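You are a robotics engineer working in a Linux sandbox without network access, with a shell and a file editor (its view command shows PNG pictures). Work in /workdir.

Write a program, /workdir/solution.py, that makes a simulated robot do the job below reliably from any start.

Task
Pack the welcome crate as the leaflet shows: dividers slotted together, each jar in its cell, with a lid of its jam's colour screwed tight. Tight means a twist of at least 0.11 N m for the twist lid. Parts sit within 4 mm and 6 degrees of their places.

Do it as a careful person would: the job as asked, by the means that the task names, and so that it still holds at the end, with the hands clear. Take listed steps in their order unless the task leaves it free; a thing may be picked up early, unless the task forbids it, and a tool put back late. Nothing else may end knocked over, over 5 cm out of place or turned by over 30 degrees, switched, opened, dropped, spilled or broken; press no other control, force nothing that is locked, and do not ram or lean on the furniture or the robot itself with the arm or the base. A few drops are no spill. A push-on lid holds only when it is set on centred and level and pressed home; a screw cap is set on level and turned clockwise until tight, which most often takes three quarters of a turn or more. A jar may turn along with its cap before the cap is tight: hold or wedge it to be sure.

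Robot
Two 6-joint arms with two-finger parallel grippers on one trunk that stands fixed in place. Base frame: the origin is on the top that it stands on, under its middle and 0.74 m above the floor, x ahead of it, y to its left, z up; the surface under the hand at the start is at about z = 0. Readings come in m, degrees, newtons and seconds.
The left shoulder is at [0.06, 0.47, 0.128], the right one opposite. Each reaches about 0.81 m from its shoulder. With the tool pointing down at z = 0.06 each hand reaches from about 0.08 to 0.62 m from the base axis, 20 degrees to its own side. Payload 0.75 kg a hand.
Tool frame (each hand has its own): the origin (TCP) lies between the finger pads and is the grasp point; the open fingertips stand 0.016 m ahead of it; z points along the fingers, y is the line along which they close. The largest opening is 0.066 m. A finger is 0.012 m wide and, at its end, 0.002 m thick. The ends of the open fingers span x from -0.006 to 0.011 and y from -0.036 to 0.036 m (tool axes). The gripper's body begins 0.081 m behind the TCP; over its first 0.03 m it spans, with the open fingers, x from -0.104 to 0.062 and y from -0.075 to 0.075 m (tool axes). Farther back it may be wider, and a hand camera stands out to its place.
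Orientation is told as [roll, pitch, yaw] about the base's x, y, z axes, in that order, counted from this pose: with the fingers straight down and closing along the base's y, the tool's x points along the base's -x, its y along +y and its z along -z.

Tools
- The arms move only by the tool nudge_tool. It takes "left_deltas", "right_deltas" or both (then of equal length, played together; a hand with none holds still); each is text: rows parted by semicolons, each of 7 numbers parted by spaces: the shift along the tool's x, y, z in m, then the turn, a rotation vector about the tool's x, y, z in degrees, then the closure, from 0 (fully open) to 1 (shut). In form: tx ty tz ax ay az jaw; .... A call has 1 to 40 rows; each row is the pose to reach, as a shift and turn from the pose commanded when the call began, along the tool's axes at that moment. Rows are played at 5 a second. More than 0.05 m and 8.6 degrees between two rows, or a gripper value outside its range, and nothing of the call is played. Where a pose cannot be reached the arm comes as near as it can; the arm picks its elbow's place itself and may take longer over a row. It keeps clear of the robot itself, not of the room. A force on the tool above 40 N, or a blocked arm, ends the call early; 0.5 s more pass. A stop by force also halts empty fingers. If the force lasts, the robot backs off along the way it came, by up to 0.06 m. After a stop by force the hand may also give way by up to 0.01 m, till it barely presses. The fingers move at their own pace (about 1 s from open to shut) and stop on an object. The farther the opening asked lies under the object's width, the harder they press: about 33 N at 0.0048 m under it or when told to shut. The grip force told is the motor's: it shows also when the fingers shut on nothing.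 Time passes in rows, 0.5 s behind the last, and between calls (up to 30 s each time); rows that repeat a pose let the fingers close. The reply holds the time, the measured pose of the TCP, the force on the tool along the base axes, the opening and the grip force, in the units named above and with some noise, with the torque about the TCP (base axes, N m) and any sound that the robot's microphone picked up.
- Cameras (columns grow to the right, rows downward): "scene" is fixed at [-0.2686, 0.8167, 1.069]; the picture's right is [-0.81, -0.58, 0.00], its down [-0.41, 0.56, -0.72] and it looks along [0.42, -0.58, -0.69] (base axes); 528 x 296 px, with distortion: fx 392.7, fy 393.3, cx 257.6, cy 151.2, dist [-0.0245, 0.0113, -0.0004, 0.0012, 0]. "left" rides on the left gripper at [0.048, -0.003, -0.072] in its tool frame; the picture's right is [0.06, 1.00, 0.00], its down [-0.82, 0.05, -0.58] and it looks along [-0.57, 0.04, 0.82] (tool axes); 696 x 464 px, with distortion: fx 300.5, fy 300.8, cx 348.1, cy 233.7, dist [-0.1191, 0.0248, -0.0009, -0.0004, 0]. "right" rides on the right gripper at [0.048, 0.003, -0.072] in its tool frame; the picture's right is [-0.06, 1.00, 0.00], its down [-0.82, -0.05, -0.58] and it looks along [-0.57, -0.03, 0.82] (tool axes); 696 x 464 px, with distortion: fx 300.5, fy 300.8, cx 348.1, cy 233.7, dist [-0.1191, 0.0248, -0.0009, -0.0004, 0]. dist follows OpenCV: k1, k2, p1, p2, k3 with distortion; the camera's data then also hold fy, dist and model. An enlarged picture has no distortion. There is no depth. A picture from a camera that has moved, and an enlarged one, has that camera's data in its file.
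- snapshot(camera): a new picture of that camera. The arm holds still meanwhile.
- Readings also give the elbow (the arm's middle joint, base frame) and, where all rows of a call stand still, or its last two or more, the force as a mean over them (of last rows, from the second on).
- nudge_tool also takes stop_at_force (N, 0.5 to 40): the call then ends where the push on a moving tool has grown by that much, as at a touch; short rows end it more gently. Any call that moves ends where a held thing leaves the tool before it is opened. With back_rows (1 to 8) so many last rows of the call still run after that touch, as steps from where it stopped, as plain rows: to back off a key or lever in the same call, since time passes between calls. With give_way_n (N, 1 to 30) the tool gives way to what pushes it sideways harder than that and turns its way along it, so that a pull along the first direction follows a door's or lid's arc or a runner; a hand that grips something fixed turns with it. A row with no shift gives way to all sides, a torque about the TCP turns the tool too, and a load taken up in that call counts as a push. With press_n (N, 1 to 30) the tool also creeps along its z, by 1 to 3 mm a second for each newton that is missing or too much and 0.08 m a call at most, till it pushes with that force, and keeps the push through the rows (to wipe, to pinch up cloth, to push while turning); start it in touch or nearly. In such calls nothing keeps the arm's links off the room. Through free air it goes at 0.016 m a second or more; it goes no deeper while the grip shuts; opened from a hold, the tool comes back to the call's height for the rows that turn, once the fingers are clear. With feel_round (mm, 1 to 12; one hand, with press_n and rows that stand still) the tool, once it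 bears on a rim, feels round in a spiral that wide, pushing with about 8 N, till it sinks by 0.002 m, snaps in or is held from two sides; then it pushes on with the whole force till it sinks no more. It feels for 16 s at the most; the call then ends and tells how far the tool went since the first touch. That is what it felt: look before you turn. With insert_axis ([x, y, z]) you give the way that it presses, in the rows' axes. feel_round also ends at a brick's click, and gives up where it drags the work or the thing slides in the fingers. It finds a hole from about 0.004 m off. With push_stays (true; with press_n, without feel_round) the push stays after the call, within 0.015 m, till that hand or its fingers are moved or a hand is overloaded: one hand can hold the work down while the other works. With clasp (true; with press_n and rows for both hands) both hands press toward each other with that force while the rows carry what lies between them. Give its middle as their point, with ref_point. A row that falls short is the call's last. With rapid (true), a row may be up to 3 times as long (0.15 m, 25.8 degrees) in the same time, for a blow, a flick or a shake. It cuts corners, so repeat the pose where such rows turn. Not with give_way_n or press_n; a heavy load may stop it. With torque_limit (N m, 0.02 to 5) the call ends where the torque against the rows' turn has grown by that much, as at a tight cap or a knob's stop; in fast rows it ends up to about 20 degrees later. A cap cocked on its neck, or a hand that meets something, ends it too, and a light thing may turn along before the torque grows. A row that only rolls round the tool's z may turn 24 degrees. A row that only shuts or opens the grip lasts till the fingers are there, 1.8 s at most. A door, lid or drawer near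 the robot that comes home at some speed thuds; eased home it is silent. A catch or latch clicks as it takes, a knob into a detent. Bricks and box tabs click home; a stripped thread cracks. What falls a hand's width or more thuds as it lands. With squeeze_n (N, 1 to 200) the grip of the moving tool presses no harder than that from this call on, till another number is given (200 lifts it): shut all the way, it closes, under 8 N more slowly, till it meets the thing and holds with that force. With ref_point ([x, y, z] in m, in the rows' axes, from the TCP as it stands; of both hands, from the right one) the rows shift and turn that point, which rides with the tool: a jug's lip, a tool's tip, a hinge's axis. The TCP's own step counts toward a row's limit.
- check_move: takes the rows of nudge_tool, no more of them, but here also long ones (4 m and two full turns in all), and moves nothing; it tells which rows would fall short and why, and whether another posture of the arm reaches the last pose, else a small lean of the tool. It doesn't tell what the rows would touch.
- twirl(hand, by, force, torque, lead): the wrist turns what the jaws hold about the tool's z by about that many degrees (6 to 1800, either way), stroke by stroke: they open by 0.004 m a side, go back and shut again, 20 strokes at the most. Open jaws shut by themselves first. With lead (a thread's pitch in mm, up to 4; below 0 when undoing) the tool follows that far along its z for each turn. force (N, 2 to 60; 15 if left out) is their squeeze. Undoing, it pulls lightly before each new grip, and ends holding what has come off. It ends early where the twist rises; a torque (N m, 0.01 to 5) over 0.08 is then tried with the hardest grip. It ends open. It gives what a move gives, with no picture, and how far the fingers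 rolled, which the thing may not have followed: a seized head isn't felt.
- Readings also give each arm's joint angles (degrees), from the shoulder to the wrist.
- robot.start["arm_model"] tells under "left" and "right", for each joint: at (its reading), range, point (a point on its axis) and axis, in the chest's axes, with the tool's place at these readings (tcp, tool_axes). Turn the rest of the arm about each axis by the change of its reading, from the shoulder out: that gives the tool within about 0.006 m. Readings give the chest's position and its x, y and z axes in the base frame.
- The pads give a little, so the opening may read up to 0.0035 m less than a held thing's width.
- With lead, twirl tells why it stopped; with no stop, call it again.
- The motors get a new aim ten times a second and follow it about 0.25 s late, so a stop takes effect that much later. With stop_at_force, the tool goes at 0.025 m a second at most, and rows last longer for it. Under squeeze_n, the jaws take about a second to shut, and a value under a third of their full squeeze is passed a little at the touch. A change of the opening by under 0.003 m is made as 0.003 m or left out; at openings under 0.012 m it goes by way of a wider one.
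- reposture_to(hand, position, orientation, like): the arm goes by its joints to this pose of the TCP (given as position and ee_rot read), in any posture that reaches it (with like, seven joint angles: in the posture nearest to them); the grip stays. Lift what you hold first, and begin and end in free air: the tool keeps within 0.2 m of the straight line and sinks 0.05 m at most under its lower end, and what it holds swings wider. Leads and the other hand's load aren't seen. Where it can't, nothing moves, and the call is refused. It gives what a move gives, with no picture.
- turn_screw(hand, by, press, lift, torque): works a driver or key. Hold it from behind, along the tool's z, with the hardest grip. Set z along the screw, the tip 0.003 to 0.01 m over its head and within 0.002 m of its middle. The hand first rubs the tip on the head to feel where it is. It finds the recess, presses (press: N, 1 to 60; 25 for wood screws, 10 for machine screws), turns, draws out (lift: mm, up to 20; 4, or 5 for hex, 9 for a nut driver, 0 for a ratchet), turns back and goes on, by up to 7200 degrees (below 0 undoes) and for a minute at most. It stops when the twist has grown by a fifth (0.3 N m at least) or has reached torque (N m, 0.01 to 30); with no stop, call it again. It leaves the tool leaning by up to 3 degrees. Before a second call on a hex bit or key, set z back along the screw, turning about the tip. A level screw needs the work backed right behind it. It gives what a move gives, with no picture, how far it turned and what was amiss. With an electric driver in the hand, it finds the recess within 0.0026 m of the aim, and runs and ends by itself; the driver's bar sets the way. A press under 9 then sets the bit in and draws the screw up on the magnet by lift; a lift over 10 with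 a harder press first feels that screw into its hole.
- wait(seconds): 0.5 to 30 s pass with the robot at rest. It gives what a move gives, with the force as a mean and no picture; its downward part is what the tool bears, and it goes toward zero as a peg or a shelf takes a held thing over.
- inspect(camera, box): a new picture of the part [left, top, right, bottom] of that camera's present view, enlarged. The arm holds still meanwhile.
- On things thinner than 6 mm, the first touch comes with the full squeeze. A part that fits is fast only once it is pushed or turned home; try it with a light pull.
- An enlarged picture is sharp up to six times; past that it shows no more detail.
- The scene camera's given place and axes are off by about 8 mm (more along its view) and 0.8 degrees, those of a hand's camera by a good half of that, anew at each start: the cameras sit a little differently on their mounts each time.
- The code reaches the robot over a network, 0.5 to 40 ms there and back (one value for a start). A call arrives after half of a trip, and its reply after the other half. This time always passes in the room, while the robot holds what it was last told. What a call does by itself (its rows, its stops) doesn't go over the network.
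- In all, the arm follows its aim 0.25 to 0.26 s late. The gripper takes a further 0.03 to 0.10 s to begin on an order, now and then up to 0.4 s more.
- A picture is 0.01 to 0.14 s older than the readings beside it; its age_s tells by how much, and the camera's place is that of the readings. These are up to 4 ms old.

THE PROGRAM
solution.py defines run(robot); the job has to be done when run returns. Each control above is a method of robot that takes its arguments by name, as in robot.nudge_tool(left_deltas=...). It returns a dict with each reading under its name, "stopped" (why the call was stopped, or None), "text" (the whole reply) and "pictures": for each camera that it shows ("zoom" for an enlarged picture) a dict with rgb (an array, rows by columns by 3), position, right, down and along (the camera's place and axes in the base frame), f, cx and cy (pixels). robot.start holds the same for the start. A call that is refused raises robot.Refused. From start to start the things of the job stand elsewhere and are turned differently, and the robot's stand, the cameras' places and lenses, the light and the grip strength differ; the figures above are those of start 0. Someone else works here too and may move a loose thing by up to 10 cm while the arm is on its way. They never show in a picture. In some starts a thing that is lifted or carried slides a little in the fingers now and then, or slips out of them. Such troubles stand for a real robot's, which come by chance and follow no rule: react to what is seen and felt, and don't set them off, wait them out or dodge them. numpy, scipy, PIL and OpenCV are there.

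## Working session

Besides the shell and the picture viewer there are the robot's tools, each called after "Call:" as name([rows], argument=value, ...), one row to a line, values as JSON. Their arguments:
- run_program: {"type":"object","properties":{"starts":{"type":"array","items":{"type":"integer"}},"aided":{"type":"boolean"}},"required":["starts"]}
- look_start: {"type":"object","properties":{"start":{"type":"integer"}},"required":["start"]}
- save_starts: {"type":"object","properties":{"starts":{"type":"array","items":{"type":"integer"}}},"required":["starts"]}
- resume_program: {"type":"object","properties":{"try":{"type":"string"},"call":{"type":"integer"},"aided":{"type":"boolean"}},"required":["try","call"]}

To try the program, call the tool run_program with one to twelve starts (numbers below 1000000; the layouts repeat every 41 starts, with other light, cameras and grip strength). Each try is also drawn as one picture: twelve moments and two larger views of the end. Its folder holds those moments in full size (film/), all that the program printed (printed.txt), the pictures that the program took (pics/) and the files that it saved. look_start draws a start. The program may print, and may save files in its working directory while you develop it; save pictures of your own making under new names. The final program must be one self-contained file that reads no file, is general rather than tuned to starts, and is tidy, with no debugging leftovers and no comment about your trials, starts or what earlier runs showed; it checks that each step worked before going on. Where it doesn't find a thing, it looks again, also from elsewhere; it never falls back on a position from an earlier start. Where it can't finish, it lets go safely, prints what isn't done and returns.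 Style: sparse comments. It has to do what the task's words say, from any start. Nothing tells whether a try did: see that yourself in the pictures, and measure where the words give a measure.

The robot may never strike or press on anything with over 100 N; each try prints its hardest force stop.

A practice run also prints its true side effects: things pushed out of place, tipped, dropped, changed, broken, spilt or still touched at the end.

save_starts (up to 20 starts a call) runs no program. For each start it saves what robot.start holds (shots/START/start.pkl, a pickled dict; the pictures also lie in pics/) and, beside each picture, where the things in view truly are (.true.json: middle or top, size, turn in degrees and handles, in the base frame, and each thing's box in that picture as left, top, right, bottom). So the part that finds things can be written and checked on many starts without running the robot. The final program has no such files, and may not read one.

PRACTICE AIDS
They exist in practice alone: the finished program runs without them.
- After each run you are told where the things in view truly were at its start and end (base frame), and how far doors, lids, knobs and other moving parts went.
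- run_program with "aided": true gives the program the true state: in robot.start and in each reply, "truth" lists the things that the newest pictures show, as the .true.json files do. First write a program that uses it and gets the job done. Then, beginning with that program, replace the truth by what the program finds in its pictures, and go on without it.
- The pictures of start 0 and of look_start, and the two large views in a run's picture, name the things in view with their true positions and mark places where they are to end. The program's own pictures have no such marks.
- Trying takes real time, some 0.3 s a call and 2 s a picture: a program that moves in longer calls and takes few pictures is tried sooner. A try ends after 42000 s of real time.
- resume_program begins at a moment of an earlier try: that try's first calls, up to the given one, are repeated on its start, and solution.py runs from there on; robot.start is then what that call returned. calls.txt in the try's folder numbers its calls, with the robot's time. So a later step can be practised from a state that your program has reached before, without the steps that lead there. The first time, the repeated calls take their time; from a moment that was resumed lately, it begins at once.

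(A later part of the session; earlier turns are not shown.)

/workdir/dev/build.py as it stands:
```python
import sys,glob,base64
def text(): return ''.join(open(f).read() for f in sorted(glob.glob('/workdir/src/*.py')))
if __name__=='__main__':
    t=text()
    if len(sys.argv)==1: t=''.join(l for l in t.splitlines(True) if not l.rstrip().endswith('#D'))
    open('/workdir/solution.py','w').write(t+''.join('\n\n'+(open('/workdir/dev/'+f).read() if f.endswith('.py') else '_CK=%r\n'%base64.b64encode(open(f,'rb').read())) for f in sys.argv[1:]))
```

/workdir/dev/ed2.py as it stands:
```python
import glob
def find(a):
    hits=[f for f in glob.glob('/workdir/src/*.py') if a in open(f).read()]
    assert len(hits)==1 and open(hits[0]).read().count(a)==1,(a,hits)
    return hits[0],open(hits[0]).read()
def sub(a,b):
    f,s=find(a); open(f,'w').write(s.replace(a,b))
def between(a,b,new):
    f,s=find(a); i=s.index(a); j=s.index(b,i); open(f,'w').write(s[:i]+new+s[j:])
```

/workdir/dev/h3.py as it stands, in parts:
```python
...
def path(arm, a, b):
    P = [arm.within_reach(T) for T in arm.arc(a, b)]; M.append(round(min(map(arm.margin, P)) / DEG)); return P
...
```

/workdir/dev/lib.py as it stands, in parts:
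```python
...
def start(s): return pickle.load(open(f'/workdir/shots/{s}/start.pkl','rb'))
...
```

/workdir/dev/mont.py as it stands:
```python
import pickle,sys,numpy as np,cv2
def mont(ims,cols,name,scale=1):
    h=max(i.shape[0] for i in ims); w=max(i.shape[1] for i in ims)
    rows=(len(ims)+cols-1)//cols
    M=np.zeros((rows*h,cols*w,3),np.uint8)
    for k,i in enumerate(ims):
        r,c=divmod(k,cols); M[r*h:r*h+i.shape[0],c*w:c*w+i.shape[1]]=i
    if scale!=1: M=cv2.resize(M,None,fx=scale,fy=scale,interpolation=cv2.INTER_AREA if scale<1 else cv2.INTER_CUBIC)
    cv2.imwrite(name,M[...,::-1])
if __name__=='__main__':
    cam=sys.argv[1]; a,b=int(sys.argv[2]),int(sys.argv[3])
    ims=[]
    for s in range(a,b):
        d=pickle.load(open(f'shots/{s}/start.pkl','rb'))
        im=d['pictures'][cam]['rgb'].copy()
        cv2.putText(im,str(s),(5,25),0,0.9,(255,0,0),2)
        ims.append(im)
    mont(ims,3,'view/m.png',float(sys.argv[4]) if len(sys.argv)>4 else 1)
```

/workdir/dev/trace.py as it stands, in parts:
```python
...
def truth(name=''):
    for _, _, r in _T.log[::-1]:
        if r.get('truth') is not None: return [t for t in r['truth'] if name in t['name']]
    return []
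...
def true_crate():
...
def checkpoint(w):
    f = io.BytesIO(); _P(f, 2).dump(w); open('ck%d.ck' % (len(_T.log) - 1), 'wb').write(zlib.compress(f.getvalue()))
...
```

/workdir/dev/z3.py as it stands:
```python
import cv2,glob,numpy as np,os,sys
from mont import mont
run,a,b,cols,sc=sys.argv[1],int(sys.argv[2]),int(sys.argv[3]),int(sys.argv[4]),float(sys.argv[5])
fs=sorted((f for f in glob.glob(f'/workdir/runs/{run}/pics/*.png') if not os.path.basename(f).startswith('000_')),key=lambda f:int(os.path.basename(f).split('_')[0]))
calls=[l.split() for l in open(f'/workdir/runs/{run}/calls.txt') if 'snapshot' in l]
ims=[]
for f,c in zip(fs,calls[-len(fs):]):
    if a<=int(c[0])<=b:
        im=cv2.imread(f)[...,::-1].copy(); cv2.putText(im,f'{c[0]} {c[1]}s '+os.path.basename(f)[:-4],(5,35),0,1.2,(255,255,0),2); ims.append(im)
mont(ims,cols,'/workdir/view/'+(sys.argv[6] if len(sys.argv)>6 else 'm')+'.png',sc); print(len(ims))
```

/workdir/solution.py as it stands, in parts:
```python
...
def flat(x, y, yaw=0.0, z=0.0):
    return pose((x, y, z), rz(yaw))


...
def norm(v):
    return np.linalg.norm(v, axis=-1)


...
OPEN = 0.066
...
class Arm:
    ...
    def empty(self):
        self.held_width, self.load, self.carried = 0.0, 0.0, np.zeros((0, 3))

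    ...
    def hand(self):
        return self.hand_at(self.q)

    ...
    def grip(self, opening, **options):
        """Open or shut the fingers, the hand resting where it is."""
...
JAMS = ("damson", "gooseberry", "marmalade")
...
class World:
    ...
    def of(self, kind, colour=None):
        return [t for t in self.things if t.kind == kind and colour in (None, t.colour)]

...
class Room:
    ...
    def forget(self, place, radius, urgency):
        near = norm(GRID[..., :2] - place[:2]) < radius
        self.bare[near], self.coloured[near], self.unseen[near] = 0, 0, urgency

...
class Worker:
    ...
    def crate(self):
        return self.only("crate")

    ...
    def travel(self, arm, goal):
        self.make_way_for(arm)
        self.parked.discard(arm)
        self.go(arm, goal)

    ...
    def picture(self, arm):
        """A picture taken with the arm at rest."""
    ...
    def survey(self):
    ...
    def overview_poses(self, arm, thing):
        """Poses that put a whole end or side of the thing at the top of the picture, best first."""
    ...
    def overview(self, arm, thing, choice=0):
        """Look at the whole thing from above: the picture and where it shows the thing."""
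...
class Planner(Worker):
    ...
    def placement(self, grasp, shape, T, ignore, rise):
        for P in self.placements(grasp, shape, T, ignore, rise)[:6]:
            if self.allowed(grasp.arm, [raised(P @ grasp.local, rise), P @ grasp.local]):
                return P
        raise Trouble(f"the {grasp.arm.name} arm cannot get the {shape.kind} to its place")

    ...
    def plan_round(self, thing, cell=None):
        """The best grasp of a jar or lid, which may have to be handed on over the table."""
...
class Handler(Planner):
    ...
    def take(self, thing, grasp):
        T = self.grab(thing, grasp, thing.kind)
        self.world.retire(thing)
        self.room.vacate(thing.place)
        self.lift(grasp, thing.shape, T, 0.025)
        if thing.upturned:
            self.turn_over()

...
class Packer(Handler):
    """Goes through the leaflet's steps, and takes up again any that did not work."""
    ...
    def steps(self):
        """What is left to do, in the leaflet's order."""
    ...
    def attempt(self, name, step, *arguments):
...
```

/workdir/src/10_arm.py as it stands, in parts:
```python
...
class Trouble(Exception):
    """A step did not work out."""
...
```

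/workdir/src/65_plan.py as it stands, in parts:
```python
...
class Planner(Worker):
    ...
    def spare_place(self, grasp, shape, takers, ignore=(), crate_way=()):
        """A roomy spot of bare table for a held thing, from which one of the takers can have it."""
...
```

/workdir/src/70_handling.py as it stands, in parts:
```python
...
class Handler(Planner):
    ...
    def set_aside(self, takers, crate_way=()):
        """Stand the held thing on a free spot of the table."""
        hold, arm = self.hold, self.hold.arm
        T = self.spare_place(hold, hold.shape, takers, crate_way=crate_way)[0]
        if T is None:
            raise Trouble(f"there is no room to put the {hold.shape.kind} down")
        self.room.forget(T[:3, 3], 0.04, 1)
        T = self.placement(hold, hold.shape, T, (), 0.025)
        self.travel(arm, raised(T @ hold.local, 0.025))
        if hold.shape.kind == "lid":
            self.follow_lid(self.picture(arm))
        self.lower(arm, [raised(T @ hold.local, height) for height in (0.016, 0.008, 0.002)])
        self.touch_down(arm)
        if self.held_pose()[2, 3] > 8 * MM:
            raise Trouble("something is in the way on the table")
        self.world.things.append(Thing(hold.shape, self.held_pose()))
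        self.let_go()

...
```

View /workdir/view/m230.png

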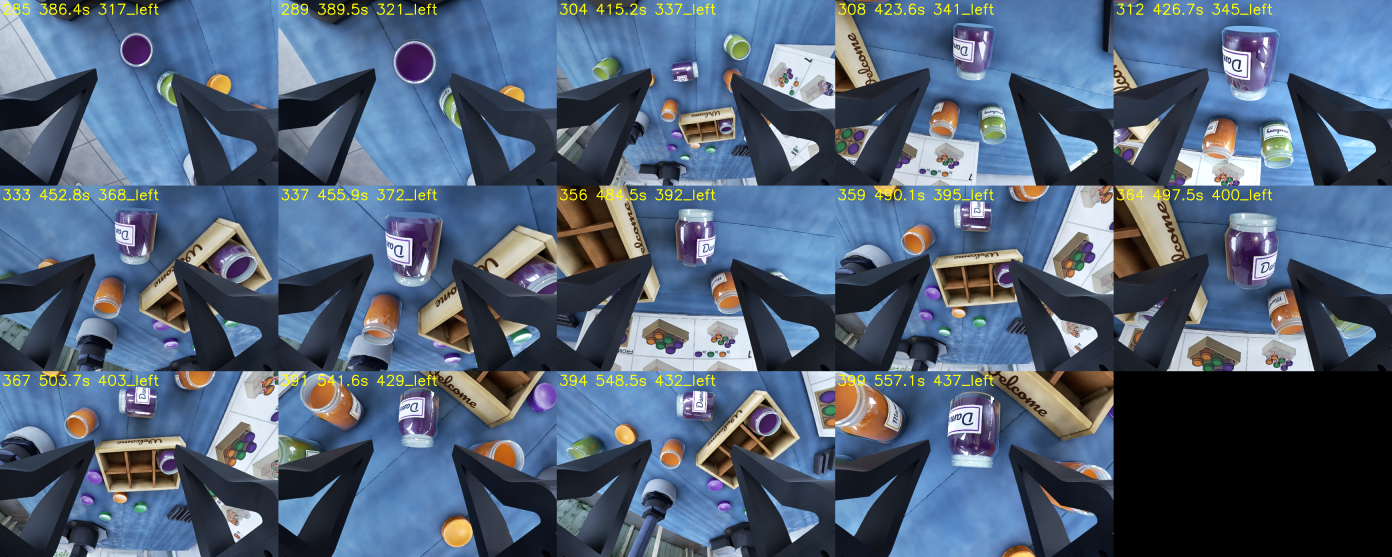

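View /workdir/view/m228.png

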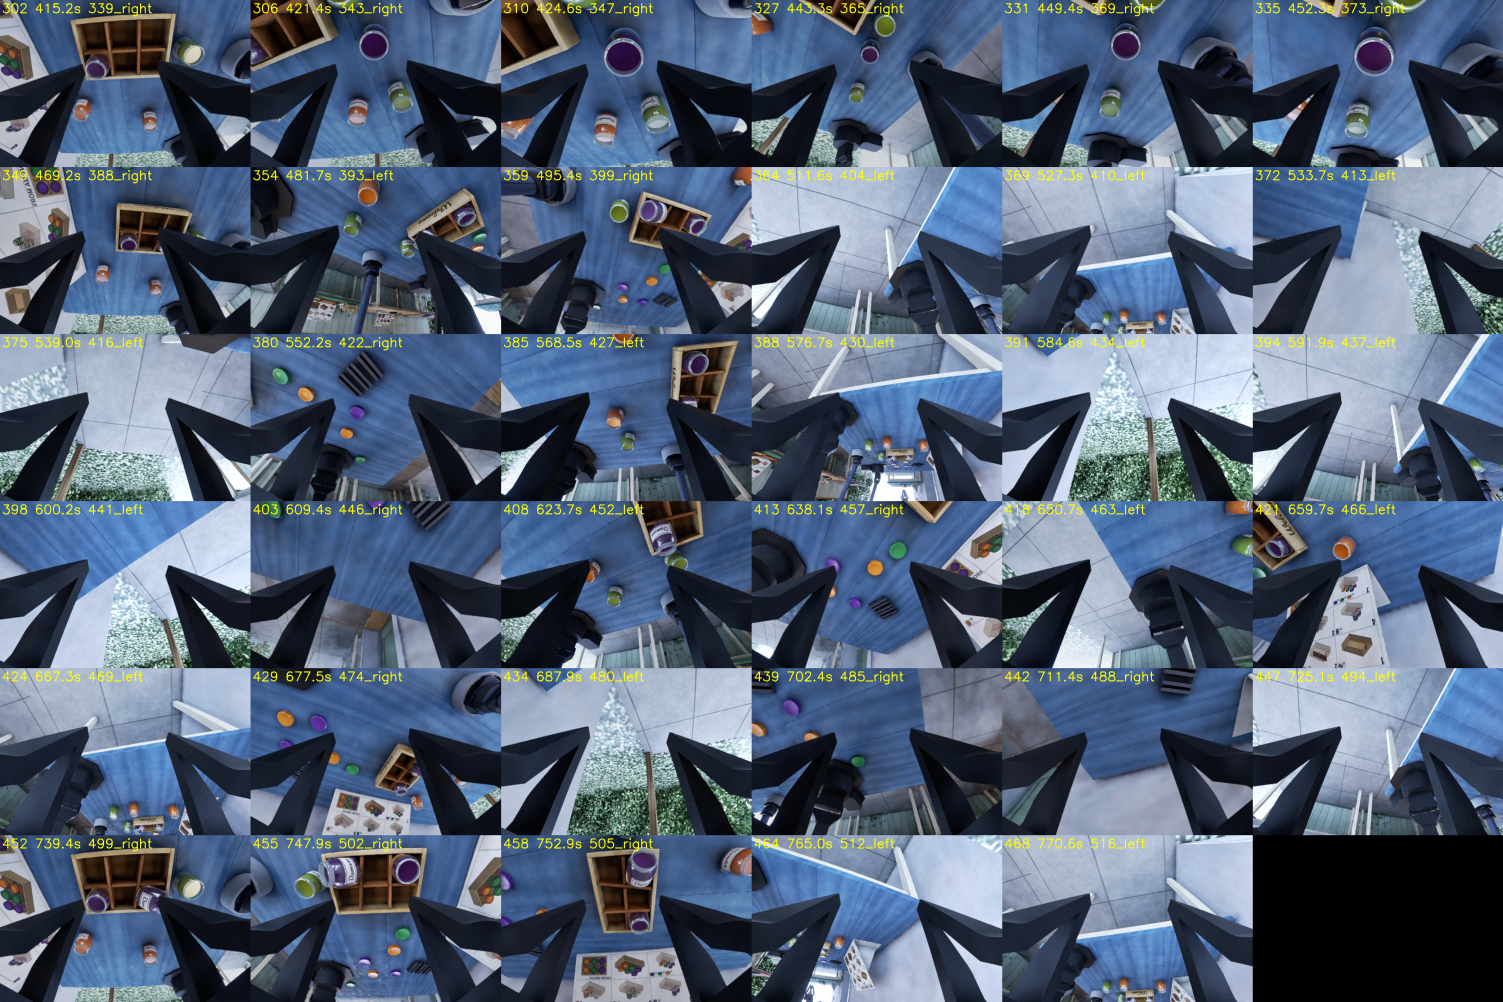

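```bash
cd /workdir && python - <<'E'
import sys
sys.path.insert(0,'dev')
from ed2 import sub
sub('''        T = self.spare_place(hold, hold.shape, takers, crate_way=crate_way)[0]
        if T is None:
            raise Trouble(f"there is no room to put the {hold.shape.kind} down")
''','''        for arms in (takers, self.arms):
            T = self.spare_place(hold, hold.shape, arms, crate_way=crate_way)[0]
            if T is not None:
                break
        else:
            raise Trouble(f"there is no room to put the {hold.shape.kind} down")
''')
E
cd dev; python - <<'E'
import cv2
from mont import mont
r='/workdir/runs/061_start228/pics/'
mont([cv2.imread(r+f)[0:260,x:x+380,::-1] for f,x in (('499_right.png',160),('502_right.png',140),('505_right.png',160),('399_right.png',260))],2,'/workdir/view/m.png',1.7)
E
cat ../src/50_world.py; sed -n 140,311p ../src/10_arm.py
```

```text
# ---------------------------------------------------------------- the table's things

class Thing:
    """Something that stands on the table, with the sightings of it at this place."""

    def __init__(self, shape, T):
        self.shape, self.pose, self.sightings = shape, flat(*T[:2, 3], yaw_of(T)), []
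        self.kind, self.colour = shape.kind, shape.colour
        self.anchor, self.missed, self.upturned = None, 0, False

    @property
    def place(self):
        return self.pose[:3, 3]

    def like(self, T):
        """A sighted pose, set level and turned to this thing's side of its symmetry."""
        return flat(*T[:2, 3], yaw_of(self.pose) - self.miss(T)[5])

    def miss(self, T):
        """The twist from a sighted pose to this thing's, as far as its symmetry lets one tell."""
        extra = yaw_of(T) - yaw_of(self.pose)
        extra -= wrap(extra, self.shape.period) if self.shape.period else 0
        return difference(self.pose @ flat(0, 0, extra), T)


class World:
    """Keeps the things' places and the arms' calibrations in agreement with all sightings."""

    def __init__(self, arms):
        self.arms, self.things, self.former, self.fingers = arms, [], [], []
        self.slopes = {}

    def of(self, kind, colour=None):
        return [t for t in self.things if t.kind == kind and colour in (None, t.colour)]

    def add(self, sighting, gate):
        near = [t for t in self.of(sighting.shape.kind, sighting.shape.colour)
                if norm(t.miss(sighting.pose) * [1, 1, 0, 0, 0, 0.1]) < gate]
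        if not near:
            before = [t for t in self.former if t.shape is sighting.shape and t.shape.period]
            near = [Thing(sighting.shape, before[-1].like(sighting.pose) if before else sighting.pose)]
            self.things += near
        thing = min(near, key=lambda t: apart(t.pose, sighting.pose))
        thing.sightings.append(sighting)
        return thing

    def drop_doubles(self):
        """There is one crate and one rack: keep the ones that were seen best."""
        for kind in ("crate", "rack"):
            for thing in sorted(self.of(kind), key=lambda t: -sum(s.agrees ** 4 for s in t.sightings))[1:]:
                self.things.remove(thing)

    def retire(self, thing):
        """The thing has left its place; what was seen of it still calibrates the arms."""
        self.things.remove(thing)
        self.former.append(thing)

    def move(self, thing, T):
        self.former.append(copy(thing))
        thing.pose, thing.anchor, thing.sightings = T, T, []

    def adjust(self, rounds=2):
        things = [t for t in self.things + self.former if t.sightings]
        size = len(CALIBRATION_SPREAD)
        block = {arm: np.arange(size) + k * size for k, arm in enumerate(self.arms)}
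        slopes = self.slopes
        for number in range(rounds):
            prior = np.r_[np.tile(CALIBRATION_SPREAD, len(self.arms)), np.ones(3 * len(things))] ** -2.0
            normal = np.diag(prior)
            pull = prior * np.r_[np.concatenate([a.calibration for a in self.arms]), np.zeros(3 * len(things))]
            softness = 4.0 * 3 ** (rounds - 1 - number)

            def include(sighting, miss, J, columns):
                rest = sighting.gain @ miss + sighting.rest
                sighting.error = norm(rest)
                weight = 1 / (1 + rest @ rest / softness ** 2)
                J = sighting.gain @ J
                normal[np.ix_(columns, columns)] += weight * J.T @ J
                pull[columns] += weight * J.T @ rest

            def carried(slope, lever):
                return -np.r_[slope[:3] + np.cross(slope[3:].T, lever).T, slope[3:]]

            cameras = {}
            for k, thing in enumerate(things):
                own = len(self.arms) * size + 3 * k + np.arange(3)
                if thing.anchor is not None:
                    weight = NEARBY[[0, 1, 5]] ** -2
                    normal[own, own] += weight
                    pull[own] += weight * thing.miss(thing.anchor)[[0, 1, 5]]
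                for s in thing.sightings:
                    key = s.arm, s.q.tobytes()
                    if key not in cameras:
                        cameras[key] = s.arm.camera_at(s.q)
                    if key not in slopes:
                        slopes[key] = s.arm.camera_slope(s.q)
                    T = cameras[key] @ s.relative
                    J = np.c_[carried(slopes[key], T[:3, 3] - cameras[key][:3, 3]),
                              np.eye(6)[:, [0, 1, 5]] * [1, 1, thing.shape.period > 0]]
                    include(s, thing.miss(T), J, np.r_[block[s.arm], own])
            for s in self.fingers:
                camera = s.arm.camera_on_hand()
                T = camera @ s.relative
                include(s, difference(np.eye(4), T), carried(np.eye(6), T[:3, 3] - camera[:3, 3]),
                        block[s.arm][MOUNT])
            step = -np.linalg.solve(normal, pull)
            for arm in self.arms:
                arm.calibration = arm.calibration + step[block[arm]]
            for thing, (x, y, yaw) in zip(things, step[len(self.arms) * size:].reshape(-1, 3)):
                thing.pose = nudged(thing.pose, np.array([x, y, 0, 0, 0, yaw]))

    def see_fingers(self, arm, views):
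        """Place the camera on the hand by the fingers, which stay dark in all pictures."""
        view = View(dict(views[0].picture, rgb=np.max([v.rgb for v in views], 0)))
        view.arm, view.q, view.camera = arm, None, arm.camera_on_hand()
        spread = np.array([5 * MM] * 3 + [0.5 * DEG] * 3)
        tries = [Sighting(view, Fingers(), np.eye(4), spread, 5 * MM, start=pose(np.array([x, y, 0]) * MM))
                 for x, y in product((-6, 0, 6), repeat=2)]
        best = max(tries, key=lambda s: s.agrees)
        if best.agrees > 0.7:
            self.fingers.append(best)
        return best.agrees > 0.7
        return [self.within_reach(P) for P in line(T, raised(T, max(height, 0)), 0.02)]

    def heading(self, point):
        return np.arctan2(point[1] - self.shoulder[1], point[0] - self.shoulder[0])

    def value(self, key):
        return self.link.last[f"{self.name}_{key}"]

    def reading(self):
        R = Rotation.from_euler("xyz", self.value("ee_rot"), degrees=True).as_matrix()
        return pose(self.value("position"), R @ DOWN)

    @property
    def q(self):
        return self.backward(self.reading())

    @property
    def hand(self):
        return self.hand_at(self.q)

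    @property
    def width(self):
        return self.value("grip_width")

    def yield_under(self, q, force):
        """How far the joints' aims must lead for the hand to push with this force."""
        return self.jacobian(q)[:3].T @ force / STIFFNESS

    def aim_for(self, q, step, force=None):
        """The aim that brings the joints to q against friction, after the given step."""
        reach = norm((self.forward(q)[:3, 3] - self.shoulder)[:2])
        rising = np.array([-.15, .15, -.15, -.25, -.25, -.2]) * DEG
        falling = np.array([.17, .3 + 4.8 * reach, .8, .25, .25, .25]) * DEG
        aim = q - (rising + falling) / 2 + (falling - rising) / 2 * np.tanh(step / STILL / 2)
        force = EZ * self.load + (0 if force is None else force)
        return aim + self.yield_under(q, force) if force.any() else aim

    def resync(self):
        """Go by the joints to about the present pose, which makes the commanded pose known."""
        q = self.joints_for(self.within_reach(self.hand, 0.025))
        aim = self.forward(self.aim_for(q, q - self.q))
        like = np.insert(self.backward(aim) / DEG * [self.side, 1, 1, self.side, 1, self.side], 2, 0)
        angles = Rotation.from_matrix(aim[:3, :3] @ DOWN).as_euler("xyz", degrees=True)
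        self.link.call("reposture_to", hand=self.name, position=aim[:3, 3].tolist(),
                       orientation=angles.tolist(), like=like.tolist())
        self.aim, self.adrift = aim, False

    def rows(self, poses, unwound=False):
        rows, before = [], np.zeros(3)
        for step in (inverse(self.aim) @ T for T in poses):
            vector = turn_vector(step[:3, :3])
            before = vector - 2 * np.pi * unit(vector) * (unwound and norm(vector - before) > np.pi)
            rows.append(" ".join(f"{x:.6f}" for x in (*step[:3, 3], *before / DEG, self.jaw)))
        return {f"{self.name}_deltas": ";".join(rows)}

    def may_follow(self, poses):
        """Whether the robot would let the hand go this way."""
        poses = [self.forward(self.joints_for(T)) for T in poses[::-1 - len(poses) // 40][::-1]]
        return "would fall short" not in self.link.call("check_move", **self.rows(poses, unwound=True))["text"]

    def play(self, aims, **options):
        """Send the joints through these aims, a row for each. False if that was cut short."""
        poses, before = [], self.backward(self.aim)
        for aim in aims:
            step = difference(self.forward(aim), self.forward(before))
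            count = int(max(norm(step[:3]) / 0.044, norm(step[3:]) / (7.8 * DEG))) + 1
            poses += [self.forward(before + (aim - before) * k / count) for k in range(1, count + 1)]
            before = aim
        for first in range(0, len(poses), 40):
            part = poses[first:first + 40]
            reply = self.link.call("nudge_tool", **self.rows(part), **options)
            cut_short = bool(reply["stopped"]) or "hand out of reach" in reply["text"]
            if cut_short:  #D
                note("CUT", [l for l in reply["text"].split("\n") if "stopped" in l or "of reach" in l], self.hand[:3, 3] * 1e3)  #D
            self.aim = self.forward(self.aim_for(self.q, np.zeros(6))) if cut_short else part[-1]
            self.adrift |= cut_short
            if self.width < self.held_width * 0.6:
                self.empty()
                raise Slipped("it slipped out of the fingers")
            if cut_short:
                return False
        return True

    def follow(self, poses, force=None, **options):
        aims, before = [], self.q
        for T in poses:
            q = self.joints_for(T)
            aims.append(self.aim_for(q, q - before, force))
            before = q
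        return self.play(aims, **options)

    def press(self, poses, force):
        """Follow the poses while bearing down with this force, turning clockwise if at all."""
        aims = []
        for q in map(self.joints_for, poses):
            step = np.linalg.solve(self.jacobian(q), [0, 0, -2 * MM, 0, 0, -DEG])
            aims.append(self.aim_for(q, step, -EZ * force))
        return self.play(aims)

    def twist(self):
        """The clockwise torque of the wrist, from its reading and from how far it trails."""
        lag = self.backward(self.aim)[5] - self.q[5]
        return (self.value("ft_torque")[2] + lag * STIFFNESS[5]) / 2

    def arc(self, start, goal):
        """Poses from start to goal, swinging round the shoulder."""
        def polar(T):
            heading = self.heading(T[:3, 3])
            yaw, swing = yaw_and_swing(T[:3, :3])
            roll = self.joints_for(T)[5]
            return np.r_[heading, norm((T[:3, 3] - self.shoulder)[:2]), T[2, 3],
                         wrap(yaw - heading + roll) - roll, swing]
        a, b = polar(start), polar(goal)
        d = np.abs(b - a)
        count = int(max(np.hypot(d[0] * max(a[1], b[1]), norm(d[1:3])) / 0.03,
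                        (abs(b[0] + b[3] - a[0] - a[3]) + norm(d[4:])) / (7 * DEG),
                        d[3] / (10 * DEG))) + 1
        poses = []
        for t in np.arange(1, count + 3) / (count + 2):
            v = a + (b - a) * (0.6 * t + 0.2 * (1 - np.cos(np.pi * t)))
            place = self.shoulder * [1, 1, 0] + rz(v[0]) @ [v[1], 0, v[2]]
            poses.append(pose(place, rz(v[0] + v[3]) @ turn(v[4:]) @ DOWN))
        return poses

    def sweep(self, start, goal):
        """Poses from start to goal on which all joints turn evenly."""
        a, b = self.joints_for(start), self.joints_for(goal)
        return [self.hand_at(q) for q in np.linspace(a, b, int(abs(b - a).sum() / (10 * DEG)) + 2)[1:]]

    def settle(self, goal, across=0.6 * MM, upright=1.0 * MM):
        """Correct until the hand is at goal, less strictly as it goes on; a joint left short gets more lead."""
        target, lead, before = self.joints_for(goal), np.zeros(6), np.zeros(6)
        for leeway in np.r_[1, 1, np.linspace(1, 2.8, 10)]:
            error, step = difference(goal, self.hand) / leeway, target - self.q
            if norm(error[:2]) < across and abs(error[2]) < upright and norm(error[3:]) < 0.5 * DEG:
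                break
            lead, before = np.where(step * before > 0, np.clip(lead + step, -DEG, DEG), 0), step
            if not self.play([self.aim_for(target, step) + lead] * 2):
                break
        note("  settled %.1f" % leeway, difference(self.hand, goal)[:3] * 1e3, "elbow %.0f" % (self.q[2] / DEG))  #D

    def grip(self, opening, **options):
        """Open or shut the fingers, the hand resting where it is."""
        self.jaw = float(np.clip(1 - opening / OPEN, 0, 1))
        self.play([self.aim_for(self.q, np.zeros(6))] * 5, **options)
        for _ in range(4):
            before = self.width
            self.link.call("wait", seconds=0.5)
            if abs(self.width - before) < 0.3 * MM:
                break


class Link:
    """The robot, with its latest readings kept."""

    def __init__(self, robot):
        self.robot, self.start, self.last = robot, robot.start, robot.start

    def call(self, name, **arguments):
        try:
            reply = getattr(self.robot, name)(**arguments)
        except self.robot.Refused as refusal:
            raise Trouble(f"{name} was refused: {refusal}") from None
        if "left_position" in reply:
            self.last = reply
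        return reply


def camera_pose(picture):
    axes = np.array([picture["right"], picture["down"], picture["along"]], float).T
    u, _, v = np.linalg.svd(axes)
    return pose(picture["position"], u @ v)
```

View /workdir/view/m.png

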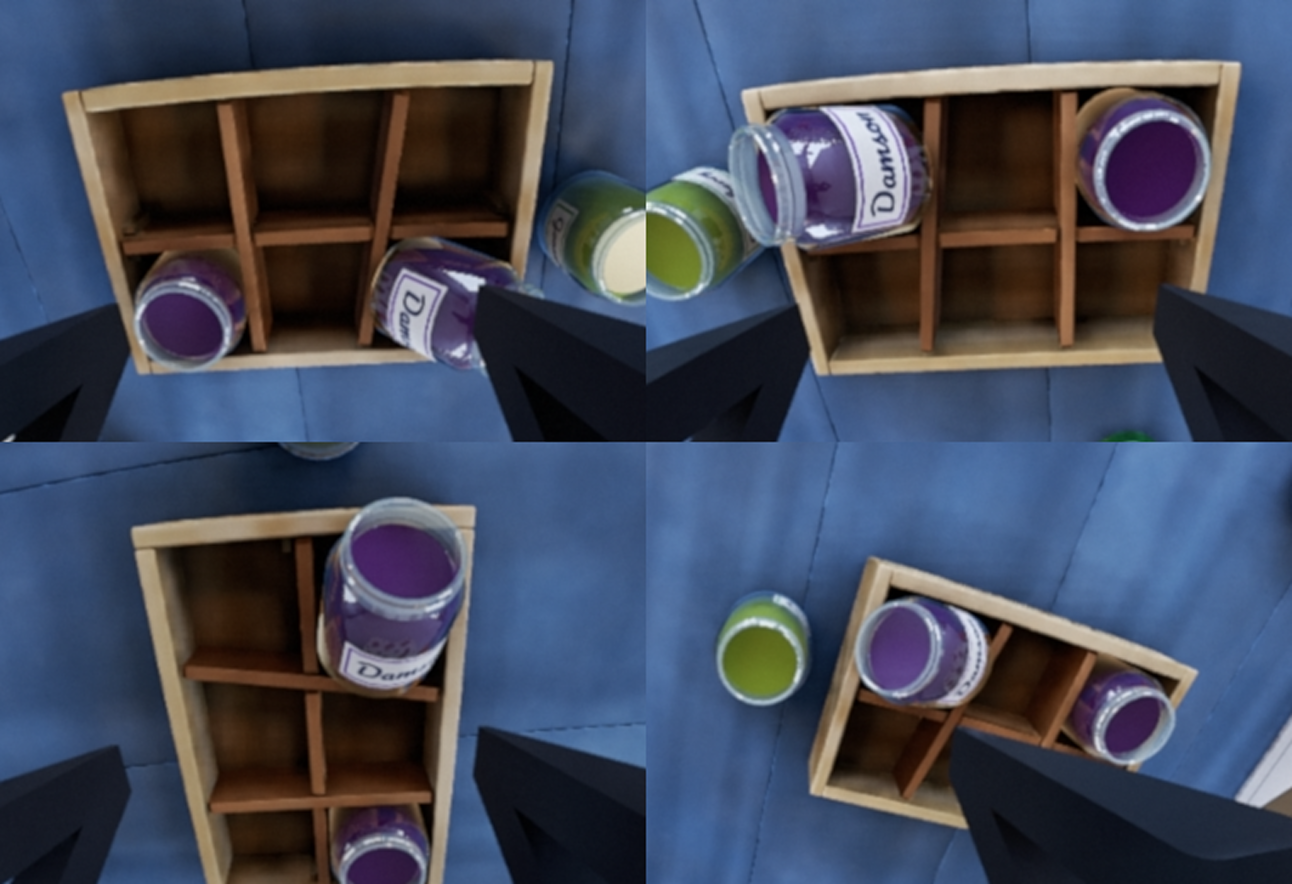

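```bash
cd /workdir && python - <<'E'
import sys
sys.path.insert(0,'dev')
from ed2 import sub
sub("    def overview_poses(self, arm, thing):\n","    def overview_poses(self, arm, thing, back=0.0):\n")
sub("spot = edge - R @ [0.042, 0, 0]","spot = edge - R @ [0.042 - back, 0, 0]")
E
cat > dev/r8.py <<'E'
def drop(w, jam, x, y):
    thing = min(w.world.of("jar", jam), key=lambda t: norm(t.place - w.crate.place))
    w.take(thing, w.plan_round(thing))
    h = w.hold; arm = h.arm
    T = w.placement(h, h.shape, w.crate.pose @ flat(x, y, 0, 0.1), [w.crate], 0) @ h.local
    w.travel(arm, T); arm.empty(); w.hold = None; arm.grip(OPEN)
    w.room.forget(arm.hand[:3, 3], 0.2, 30)
def run(robot):
    w = Packer(robot); w.survey()
    rng = np.random.default_rng(int(robot.start['pictures']['left']['rgb'].sum()))
    while "divider" in w.steps()[0][0] or w.unchecked:
        name, *step = w.steps()[0]; w.attempt(name, w.advance, name, *step)
    checkpoint(w)
    for k, jam in zip(rng.permutation(3), JAMS):
        try:
            drop(w, jam, (k - 1) * 0.066 + rng.uniform(-.022, .022), rng.uniform(-.06, .06))
            views = [w.overview(w.arms[0], w.crate)[0]]
            for arm in w.arms:
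                for T in w.overview_poses(arm, w.crate, 0.08):
                    w.travel(arm, T); views.append(w.picture(arm))
            data = [dict(picture={**v.picture, 'rgb': cv2.imencode('.png', v.rgb)[1]}, camera=v.camera, open=np.packbits(v.open)) for v in views]
            pickle.dump((jam, w.crate.pose, data, truth()), open(f'drop_{jam}.pkl', 'wb'))
            print(jam, true_crate())
        except Trouble as e:
            print(jam, e)
E
python dev/build.py r8.py trace.py
```

```text
(no output)
```

Call:
run_program(starts=[46,559,554,213,219,221], aided=true)

```text
start 46: the program ran to its end; ended at 578 s after 376 calls; force stops 0; side effects: none; picture: runs/062_start46/film.png
truly, at the start (base frame, m): welcome crate middle [0.383, 0.032, 0.023], turned 169.0 degrees; long divider middle [0.49, -0.339, 0.027], turned -97.0 degrees; short divider middle [0.45, -0.334, 0.027], turned -97.0 degrees; short divider middle [0.411, -0.329, 0.027], turned -97.0 degrees; small damson jam jar middle [0.442, 0.168, 0.033], turned 149.0 degrees; small damson jam jar middle [0.287, 0.418, 0.033], turned 43.0 degrees; small gooseberry jam jar middle [0.214, 0.075, 0.033], turned 65.0 degrees; small gooseberry jam jar middle [0.229, 0.175, 0.033], turned 40.0 degrees; small marmalade jar middle [0.323, 0.291, 0.033], turned 60.0 degrees; small marmalade jar middle [0.058, 0.244, 0.033], turned -30.0 degrees; twist lid middle [0.237, -0.437, 0.006], turned -140.0 degrees; twist lid middle [0.263, -0.107, 0.006], turned -47.0 degrees; twist lid middle [0.112, -0.064, 0.006], turned -36.0 degrees; twist lid middle [0.461, -0.19, 0.006], turned -81.0 degrees; twist lid middle [0.28, -0.206, 0.006], turned 74.0 degrees; twist lid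 middle [0.317, -0.316, 0.006], turned -23.0 degrees
truly, at the end (base frame, m): welcome crate middle [0.276, 0.009, 0.023], turned 155.0 degrees; long divider middle [0.276, 0.009, 0.025], turned 154.0 degrees; short divider middle [0.248, 0.023, 0.025], turned -116.0 degrees; short divider middle [0.304, -0.004, 0.025], turned -114.0 degrees; small damson jam jar middle [0.355, 0.015, 0.062], turned -41.0 degrees; small damson jam jar middle [0.287, 0.418, 0.033], turned 43.0 degrees; small gooseberry jam jar middle [0.431, 0.275, 0.033], turned 94.0 degrees; small gooseberry jam jar middle [0.262, -0.013, 0.058], turned 173.0 degrees; small marmalade jar middle [0.358, 0.38, 0.033], turned 58.0 degrees; small marmalade jar middle [0.058, 0.244, 0.033], turned -30.0 degrees; twist lid middle [0.237, -0.437, 0.006], turned -140.0 degrees; twist lid middle [0.263, -0.107, 0.006], turned -47.0 degrees; twist lid middle [0.112, -0.064, 0.006], turned -36.0 degrees; twist lid middle [0.461, -0.19, 0.006], turned -81.0 degrees; twist lid middle [0.28, -0.206, 0.006], turned 74.0 degrees; twist lid middle [0.317, -0.316, 0.006], turned -23.0 degrees
damson TRUE der(0,0,25 y0) der(31,0,25 y0) der(-31,1,25 y1) jar(-70,-38,62 t52)
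gooseberry TRUE der(0,0,25 y-1) der(31,-1,25 y-1) der(-31,-0,25 y1) jar(-69,-39,62 t51) jar(3,26,58 t51)
marmalade the jar has been moved

start 559: the program ran to its end; ended at 500 s after 345 calls; force stops 0; side effects: jam jar is still touched; picture: runs/062_start559/film.png
truly, at the start (base frame, m): welcome crate middle [0.311, 0.048, 0.023], turned -88.0 degrees; long divider middle [0.501, -0.257, 0.027], turned -84.0 degrees; short divider middle [0.461, -0.261, 0.027], turned -84.0 degrees; short divider middle [0.422, -0.266, 0.027], turned -84.0 degrees; small damson jam jar middle [0.176, 0.044, 0.033], turned -151.0 degrees; small damson jam jar middle [0.378, 0.255, 0.033], turned -43.0 degrees; small gooseberry jam jar middle [0.473, 0.267, 0.033], turned -111.0 degrees; small gooseberry jam jar middle [0.494, 0.161, 0.033], turned 127.0 degrees; small marmalade jar middle [0.303, 0.44, 0.033], turned 50.0 degrees; small marmalade jar middle [0.09, 0.34, 0.033], turned -91.0 degrees; twist lid middle [0.333, -0.348, 0.006], turned -89.0 degrees; twist lid middle [0.301, -0.13, 0.006], turned 74.0 degrees; twist lid middle [0.579, -0.222, 0.006], turned 32.0 degrees; twist lid middle [0.18, -0.359, 0.006], turned 165.0 degrees; twist lid middle [0.444, -0.026, 0.006], turned 114.0 degrees; twist lid middle [0.425, -0.128, 0.006], turned 162.0 degrees
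truly, at the end (base frame, m): welcome crate middle [0.264, -0.043, 0.023], turned -118.0 degrees; long divider middle [0.264, -0.044, 0.025], turned -118.0 degrees; short divider middle [0.279, -0.016, 0.025], turned -28.0 degrees; short divider middle [0.25, -0.072, 0.025], turned -28.0 degrees; small damson jam jar middle [0.176, 0.043, 0.058], turned -151.0 degrees; small damson jam jar middle [0.378, 0.255, 0.033], turned -43.0 degrees; small gooseberry jam jar middle [0.473, 0.267, 0.033], turned -111.0 degrees; small gooseberry jam jar middle [0.494, 0.161, 0.033], turned 127.0 degrees; small marmalade jar middle [0.303, 0.44, 0.033], turned 50.0 degrees; small marmalade jar middle [0.09, 0.34, 0.033], turned -91.0 degrees; twist lid middle [0.333, -0.348, 0.006], turned -89.0 degrees; twist lid middle [0.185, -0.211, 0.006], turned 71.0 degrees; twist lid middle [0.579, -0.222, 0.006], turned 32.0 degrees; twist lid middle [0.18, -0.359, 0.006], turned 165.0 degrees; twist lid middle [0.444, -0.026, 0.006], turned 114.0 degrees; twist lid middle [0.425, -0.128, 0.006], turned 162.0 degrees
long divider: the damson lid does not show where it was
damson the left arm cannot get the jar to its place
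gooseberry no hand can get at the gooseberry jar
marmalade no hand can get at the marmalade jar

start 554: the program ran to its end; ended at 571 s after 367 calls; force stops 0; side effects: jam jar is still touched; picture: runs/062_start554/film.png
truly, at the start (base frame, m): welcome crate middle [0.197, -0.046, 0.023], turned -12.0 degrees; long divider middle [0.525, -0.284, 0.027], turned -64.0 degrees; short divider middle [0.489, -0.302, 0.027], turned -64.0 degrees; short divider middle [0.453, -0.32, 0.027], turned -64.0 degrees; small damson jam jar middle [0.216, 0.138, 0.033], turned 139.0 degrees; small damson jam jar middle [0.319, 0.105, 0.033], turned 1.0 degrees; small gooseberry jam jar middle [0.083, 0.268, 0.033], turned -68.0 degrees; small gooseberry jam jar middle [0.266, 0.468, 0.033], turned 31.0 degrees; small marmalade jar middle [0.088, 0.139, 0.033], turned -68.0 degrees; small marmalade jar middle [0.277, 0.311, 0.033], turned 74.0 degrees; twist lid middle [0.187, -0.278, 0.006], turned 101.0 degrees; twist lid middle [0.315, -0.356, 0.006], turned 94.0 degrees; twist lid middle [0.404, -0.142, 0.006], turned 122.0 degrees; twist lid middle [0.266, -0.205, 0.006], turned -126.0 degrees; twist lid middle [0.188, -0.386, 0.006], turned -168.0 degrees; twist lid middle [0.048, -0.314, 0.006], turned 131.0 degrees
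truly, at the end (base frame, m): welcome crate middle [0.239, -0.047, 0.023], turned -13.0 degrees; long divider middle [0.239, -0.048, 0.025], turned -13.0 degrees; short divider middle [0.209, -0.041, 0.025], turned 86.0 degrees; short divider middle [0.27, -0.055, 0.025], turned 69.0 degrees; small damson jam jar middle [0.216, 0.138, 0.033], turned 139.0 degrees; small damson jam jar middle [0.244, -0.014, 0.05], turned -155.0 degrees; small gooseberry jam jar middle [0.084, 0.267, 0.033], turned -68.0 degrees; small gooseberry jam jar middle [0.266, 0.468, 0.033], turned 31.0 degrees; small marmalade jar middle [0.088, 0.14, 0.058], turned -68.0 degrees; small marmalade jar middle [0.277, 0.311, 0.033], turned 74.0 degrees; twist lid middle [0.187, -0.278, 0.006], turned 101.0 degrees; twist lid middle [0.315, -0.356, 0.006], turned 94.0 degrees; twist lid middle [0.404, -0.142, 0.006], turned 122.0 degrees; twist lid middle [0.266, -0.205, 0.006], turned -126.0 degrees; twist lid middle [0.188, -0.386, 0.006], turned -168.0 degrees; twist lid middle [0.048, -0.314, 0.006], turned 131.0 degrees
damson TRUE der(0,-1,25 y0) der(-31,-1,25 y9) der(32,-1,25 y-8) jar(-3,33,50 t58)
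gooseberry it slipped out of the fingers
marmalade the left arm cannot get the jar to its place

start 213: the program ran to its end; ended at 557 s after 371 calls; force stops 0; side effects: jam jar is still touched; picture: runs/062_start213/film.png
truly, at the start (base frame, m): welcome crate middle [0.285, -0.031, 0.023], turned -86.0 degrees; long divider middle [0.404, -0.311, 0.027], turned -119.0 degrees; short divider middle [0.369, -0.292, 0.027], turned -119.0 degrees; short divider middle [0.334, -0.272, 0.027], turned -119.0 degrees; small damson jam jar middle [0.379, 0.166, 0.033], turned 147.0 degrees; small damson jam jar middle [0.322, 0.403, 0.033], turned 62.0 degrees; small gooseberry jam jar middle [0.203, 0.379, 0.033], turned 43.0 degrees; small gooseberry jam jar middle [0.057, 0.273, 0.033], turned -125.0 degrees; small marmalade jar middle [0.424, 0.055, 0.033], turned 7.0 degrees; small marmalade jar middle [0.371, 0.297, 0.033], turned 158.0 degrees; twist lid middle [0.213, -0.236, 0.006], turned 50.0 degrees; twist lid middle [0.117, -0.151, 0.006], turned 109.0 degrees; twist lid middle [0.432, -0.07, 0.006], turned -99.0 degrees; twist lid middle [0.1, -0.07, 0.006], turned -168.0 degrees; twist lid middle [0.094, 0.133, 0.006], turned 106.0 degrees; twist lid middle [0.666, -0.248, 0.006], turned -141.0 degrees
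truly, at the end (base frame, m): welcome crate middle [0.283, -0.033, 0.023], turned -86.0 degrees; long divider middle [0.283, -0.033, 0.025], turned -86.0 degrees; short divider middle [0.285, -0.064, 0.025], turned -170.0 degrees; short divider middle [0.281, -0.002, 0.025], turned 179.0 degrees; small damson jam jar middle [0.301, 0.022, 0.06], turned 115.0 degrees; small damson jam jar middle [0.322, 0.403, 0.033], turned 62.0 degrees; small gooseberry jam jar middle [0.203, 0.379, 0.033], turned 43.0 degrees; small gooseberry jam jar middle [0.329, 0.427, 0.218], turned -44.0 degrees; small marmalade jar middle [0.318, -0.087, 0.056], turned -1.0 degrees; twist lid middle [0.213, -0.236, 0.006], turned 50.0 degrees; twist lid middle [0.117, -0.151, 0.006], turned 109.0 degrees; twist lid middle [0.432, -0.07, 0.006], turned -99.0 degrees; twist lid middle [0.1, -0.07, 0.006], turned -168.0 degrees; twist lid middle [0.094, 0.133, 0.006], turned 106.0 degrees; twist lid middle [0.666, -0.248, 0.006], turned -141.0 degrees; welcome crate leaflet middle [0.599, 0.036, 0.133], turned -88.0 degrees
damson TRUE der(1,-0,25 y0 t1) der(31,-0,25 y0) der(-30,0,25 y-1 t1) jar(-53,22,60 t49)
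gooseberry the left arm cannot get the jar to its place
marmalade TRUE der(0,0,25 y0 t1) der(31,-0,25 y6 t1) der(-31,0,25 y-5 t1) jar(-54,22,60 t48) jar(56,31,56 t53)

start 219: the program ran to its end; ended at 537 s after 358 calls; force stops 0; side effects: jam jar is still touched; picture: runs/062_start219/film.png
truly, at the start (base frame, m): welcome crate middle [0.293, -0.031, 0.023], turned -82.0 degrees; long divider middle [0.416, -0.262, 0.027], turned -75.0 degrees; short divider middle [0.378, -0.273, 0.027], turned -75.0 degrees; short divider middle [0.339, -0.283, 0.027], turned -75.0 degrees; small damson jam jar middle [0.435, 0.05, 0.033], turned 91.0 degrees; small damson jam jar middle [0.427, 0.225, 0.033], turned 173.0 degrees; small gooseberry jam jar middle [0.285, 0.201, 0.033], turned -53.0 degrees; small gooseberry jam jar middle [0.178, 0.191, 0.033], turned 54.0 degrees; small marmalade jar middle [0.35, 0.375, 0.033], turned 143.0 degrees; small marmalade jar middle [0.107, 0.034, 0.033], turned -115.0 degrees; twist lid middle [0.132, -0.236, 0.006], turned 135.0 degrees; twist lid middle [0.61, -0.307, 0.006], turned -29.0 degrees; twist lid middle [0.159, -0.138, 0.006], turned 128.0 degrees; twist lid middle [0.218, -0.396, 0.006], turned 57.0 degrees; twist lid middle [0.231, -0.239, 0.006], turned -78.0 degrees; twist lid middle [0.339, -0.426, 0.006], turned 61.0 degrees
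truly, at the end (base frame, m): welcome crate middle [0.289, -0.034, 0.023], turned -82.0 degrees; long divider middle [0.289, -0.035, 0.025], turned -82.0 degrees; short divider middle [0.285, -0.004, 0.025], turned -163.0 degrees; short divider middle [0.294, -0.066, 0.025], turned -173.0 degrees; small damson jam jar middle [0.25, 0.016, 0.055], turned 57.0 degrees; small damson jam jar middle [0.427, 0.225, 0.033], turned 173.0 degrees; small gooseberry jam jar middle [0.336, 0.425, 0.213], turned -20.0 degrees; small gooseberry jam jar middle [0.178, 0.191, 0.033], turned 54.0 degrees; small marmalade jar middle [0.35, 0.375, 0.033], turned 143.0 degrees; small marmalade jar middle [0.265, -0.099, 0.059], turned -45.0 degrees; twist lid middle [0.132, -0.236, 0.006], turned 135.0 degrees; twist lid middle [0.61, -0.307, 0.006], turned -29.0 degrees; twist lid middle [0.159, -0.138, 0.006], turned 128.0 degrees; twist lid middle [0.218, -0.396, 0.006], turned 57.0 degrees; twist lid middle [0.231, -0.239, 0.006], turned -78.0 degrees; twist lid middle [0.339, -0.426, 0.006], turned 61.0 degrees
damson TRUE der(1,-0,25 y0) der(-30,0,25 y9) der(32,-0,25 y-1 t1) jar(-55,-32,55 t52)
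gooseberry the left arm cannot get the jar to its place
marmalade TRUE der(1,-0,25 y0) der(-30,0,25 y9) der(32,0,25 y-1) jar(-55,-32,55 t51) jar(61,-33,59 t54)

start 221: the program ran to its end; ended at 564 s after 362 calls; force stops 0; side effects: jam jar is still touched; picture: runs/062_start221/film.png
truly, at the start (base frame, m): welcome crate middle [0.326, 0.004, 0.023], turned -96.0 degrees; long divider middle [0.453, -0.253, 0.027], turned -82.0 degrees; short divider middle [0.413, -0.259, 0.027], turned -82.0 degrees; short divider middle [0.374, -0.264, 0.027], turned -82.0 degrees; small damson jam jar middle [0.116, 0.118, 0.033], turned 160.0 degrees; small damson jam jar middle [0.435, 0.444, 0.033], turned -37.0 degrees; small gooseberry jam jar middle [0.49, 0.349, 0.033], turned 138.0 degrees; small gooseberry jam jar middle [0.284, 0.229, 0.033], turned -66.0 degrees; small marmalade jar middle [0.123, 0.244, 0.033], turned -131.0 degrees; small marmalade jar middle [0.212, 0.355, 0.033], turned 9.0 degrees; twist lid middle [0.266, -0.177, 0.006], turned 28.0 degrees; twist lid middle [0.505, 0.065, 0.006], turned -29.0 degrees; twist lid middle [0.038, -0.148, 0.006], turned -23.0 degrees; twist lid middle [0.138, -0.044, 0.006], turned -23.0 degrees; twist lid middle [0.096, -0.284, 0.006], turned -87.0 degrees; twist lid middle [0.437, 0.211, 0.006], turned 104.0 degrees
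truly, at the end (base frame, m): welcome crate middle [0.324, 0.003, 0.023], turned -96.0 degrees; long divider middle [0.324, 0.002, 0.025], turned -96.0 degrees; short divider middle [0.321, -0.029, 0.025], turned 174.0 degrees; short divider middle [0.327, 0.033, 0.025], turned -1.0 degrees; small damson jam jar middle [0.292, 0.005, 0.039], turned -40.0 degrees; small damson jam jar middle [0.435, 0.444, 0.033], turned -37.0 degrees; small gooseberry jam jar middle [0.49, 0.349, 0.033], turned 138.0 degrees; small gooseberry jam jar middle [0.295, 0.064, 0.058], turned -108.0 degrees; small marmalade jar middle [0.123, 0.243, 0.059], turned -131.0 degrees; small marmalade jar middle [0.212, 0.355, 0.033], turned 9.0 degrees; twist lid middle [0.266, -0.177, 0.006], turned 28.0 degrees; twist lid middle [0.505, 0.065, 0.006], turned -29.0 degrees; twist lid middle [0.038, -0.148, 0.006], turned -23.0 degrees; twist lid middle [0.138, -0.044, 0.006], turned -23.0 degrees; twist lid middle [0.096, -0.284, 0.006], turned -87.0 degrees; twist lid middle [0.437, 0.211, 0.006], turned 104.0 degrees
damson TRUE der(0,0,25 y0) der(31,0,25 y-1) der(-30,-0,25 y0) jar(0,-32,39)
gooseberry TRUE der(1,0,25 y0 t1) der(32,0,25 y0) der(-30,-0,25 y5) jar(1,-32,39) jar(-58,-35,58 t44)
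marmalade the left arm cannot get the jar to its place
```

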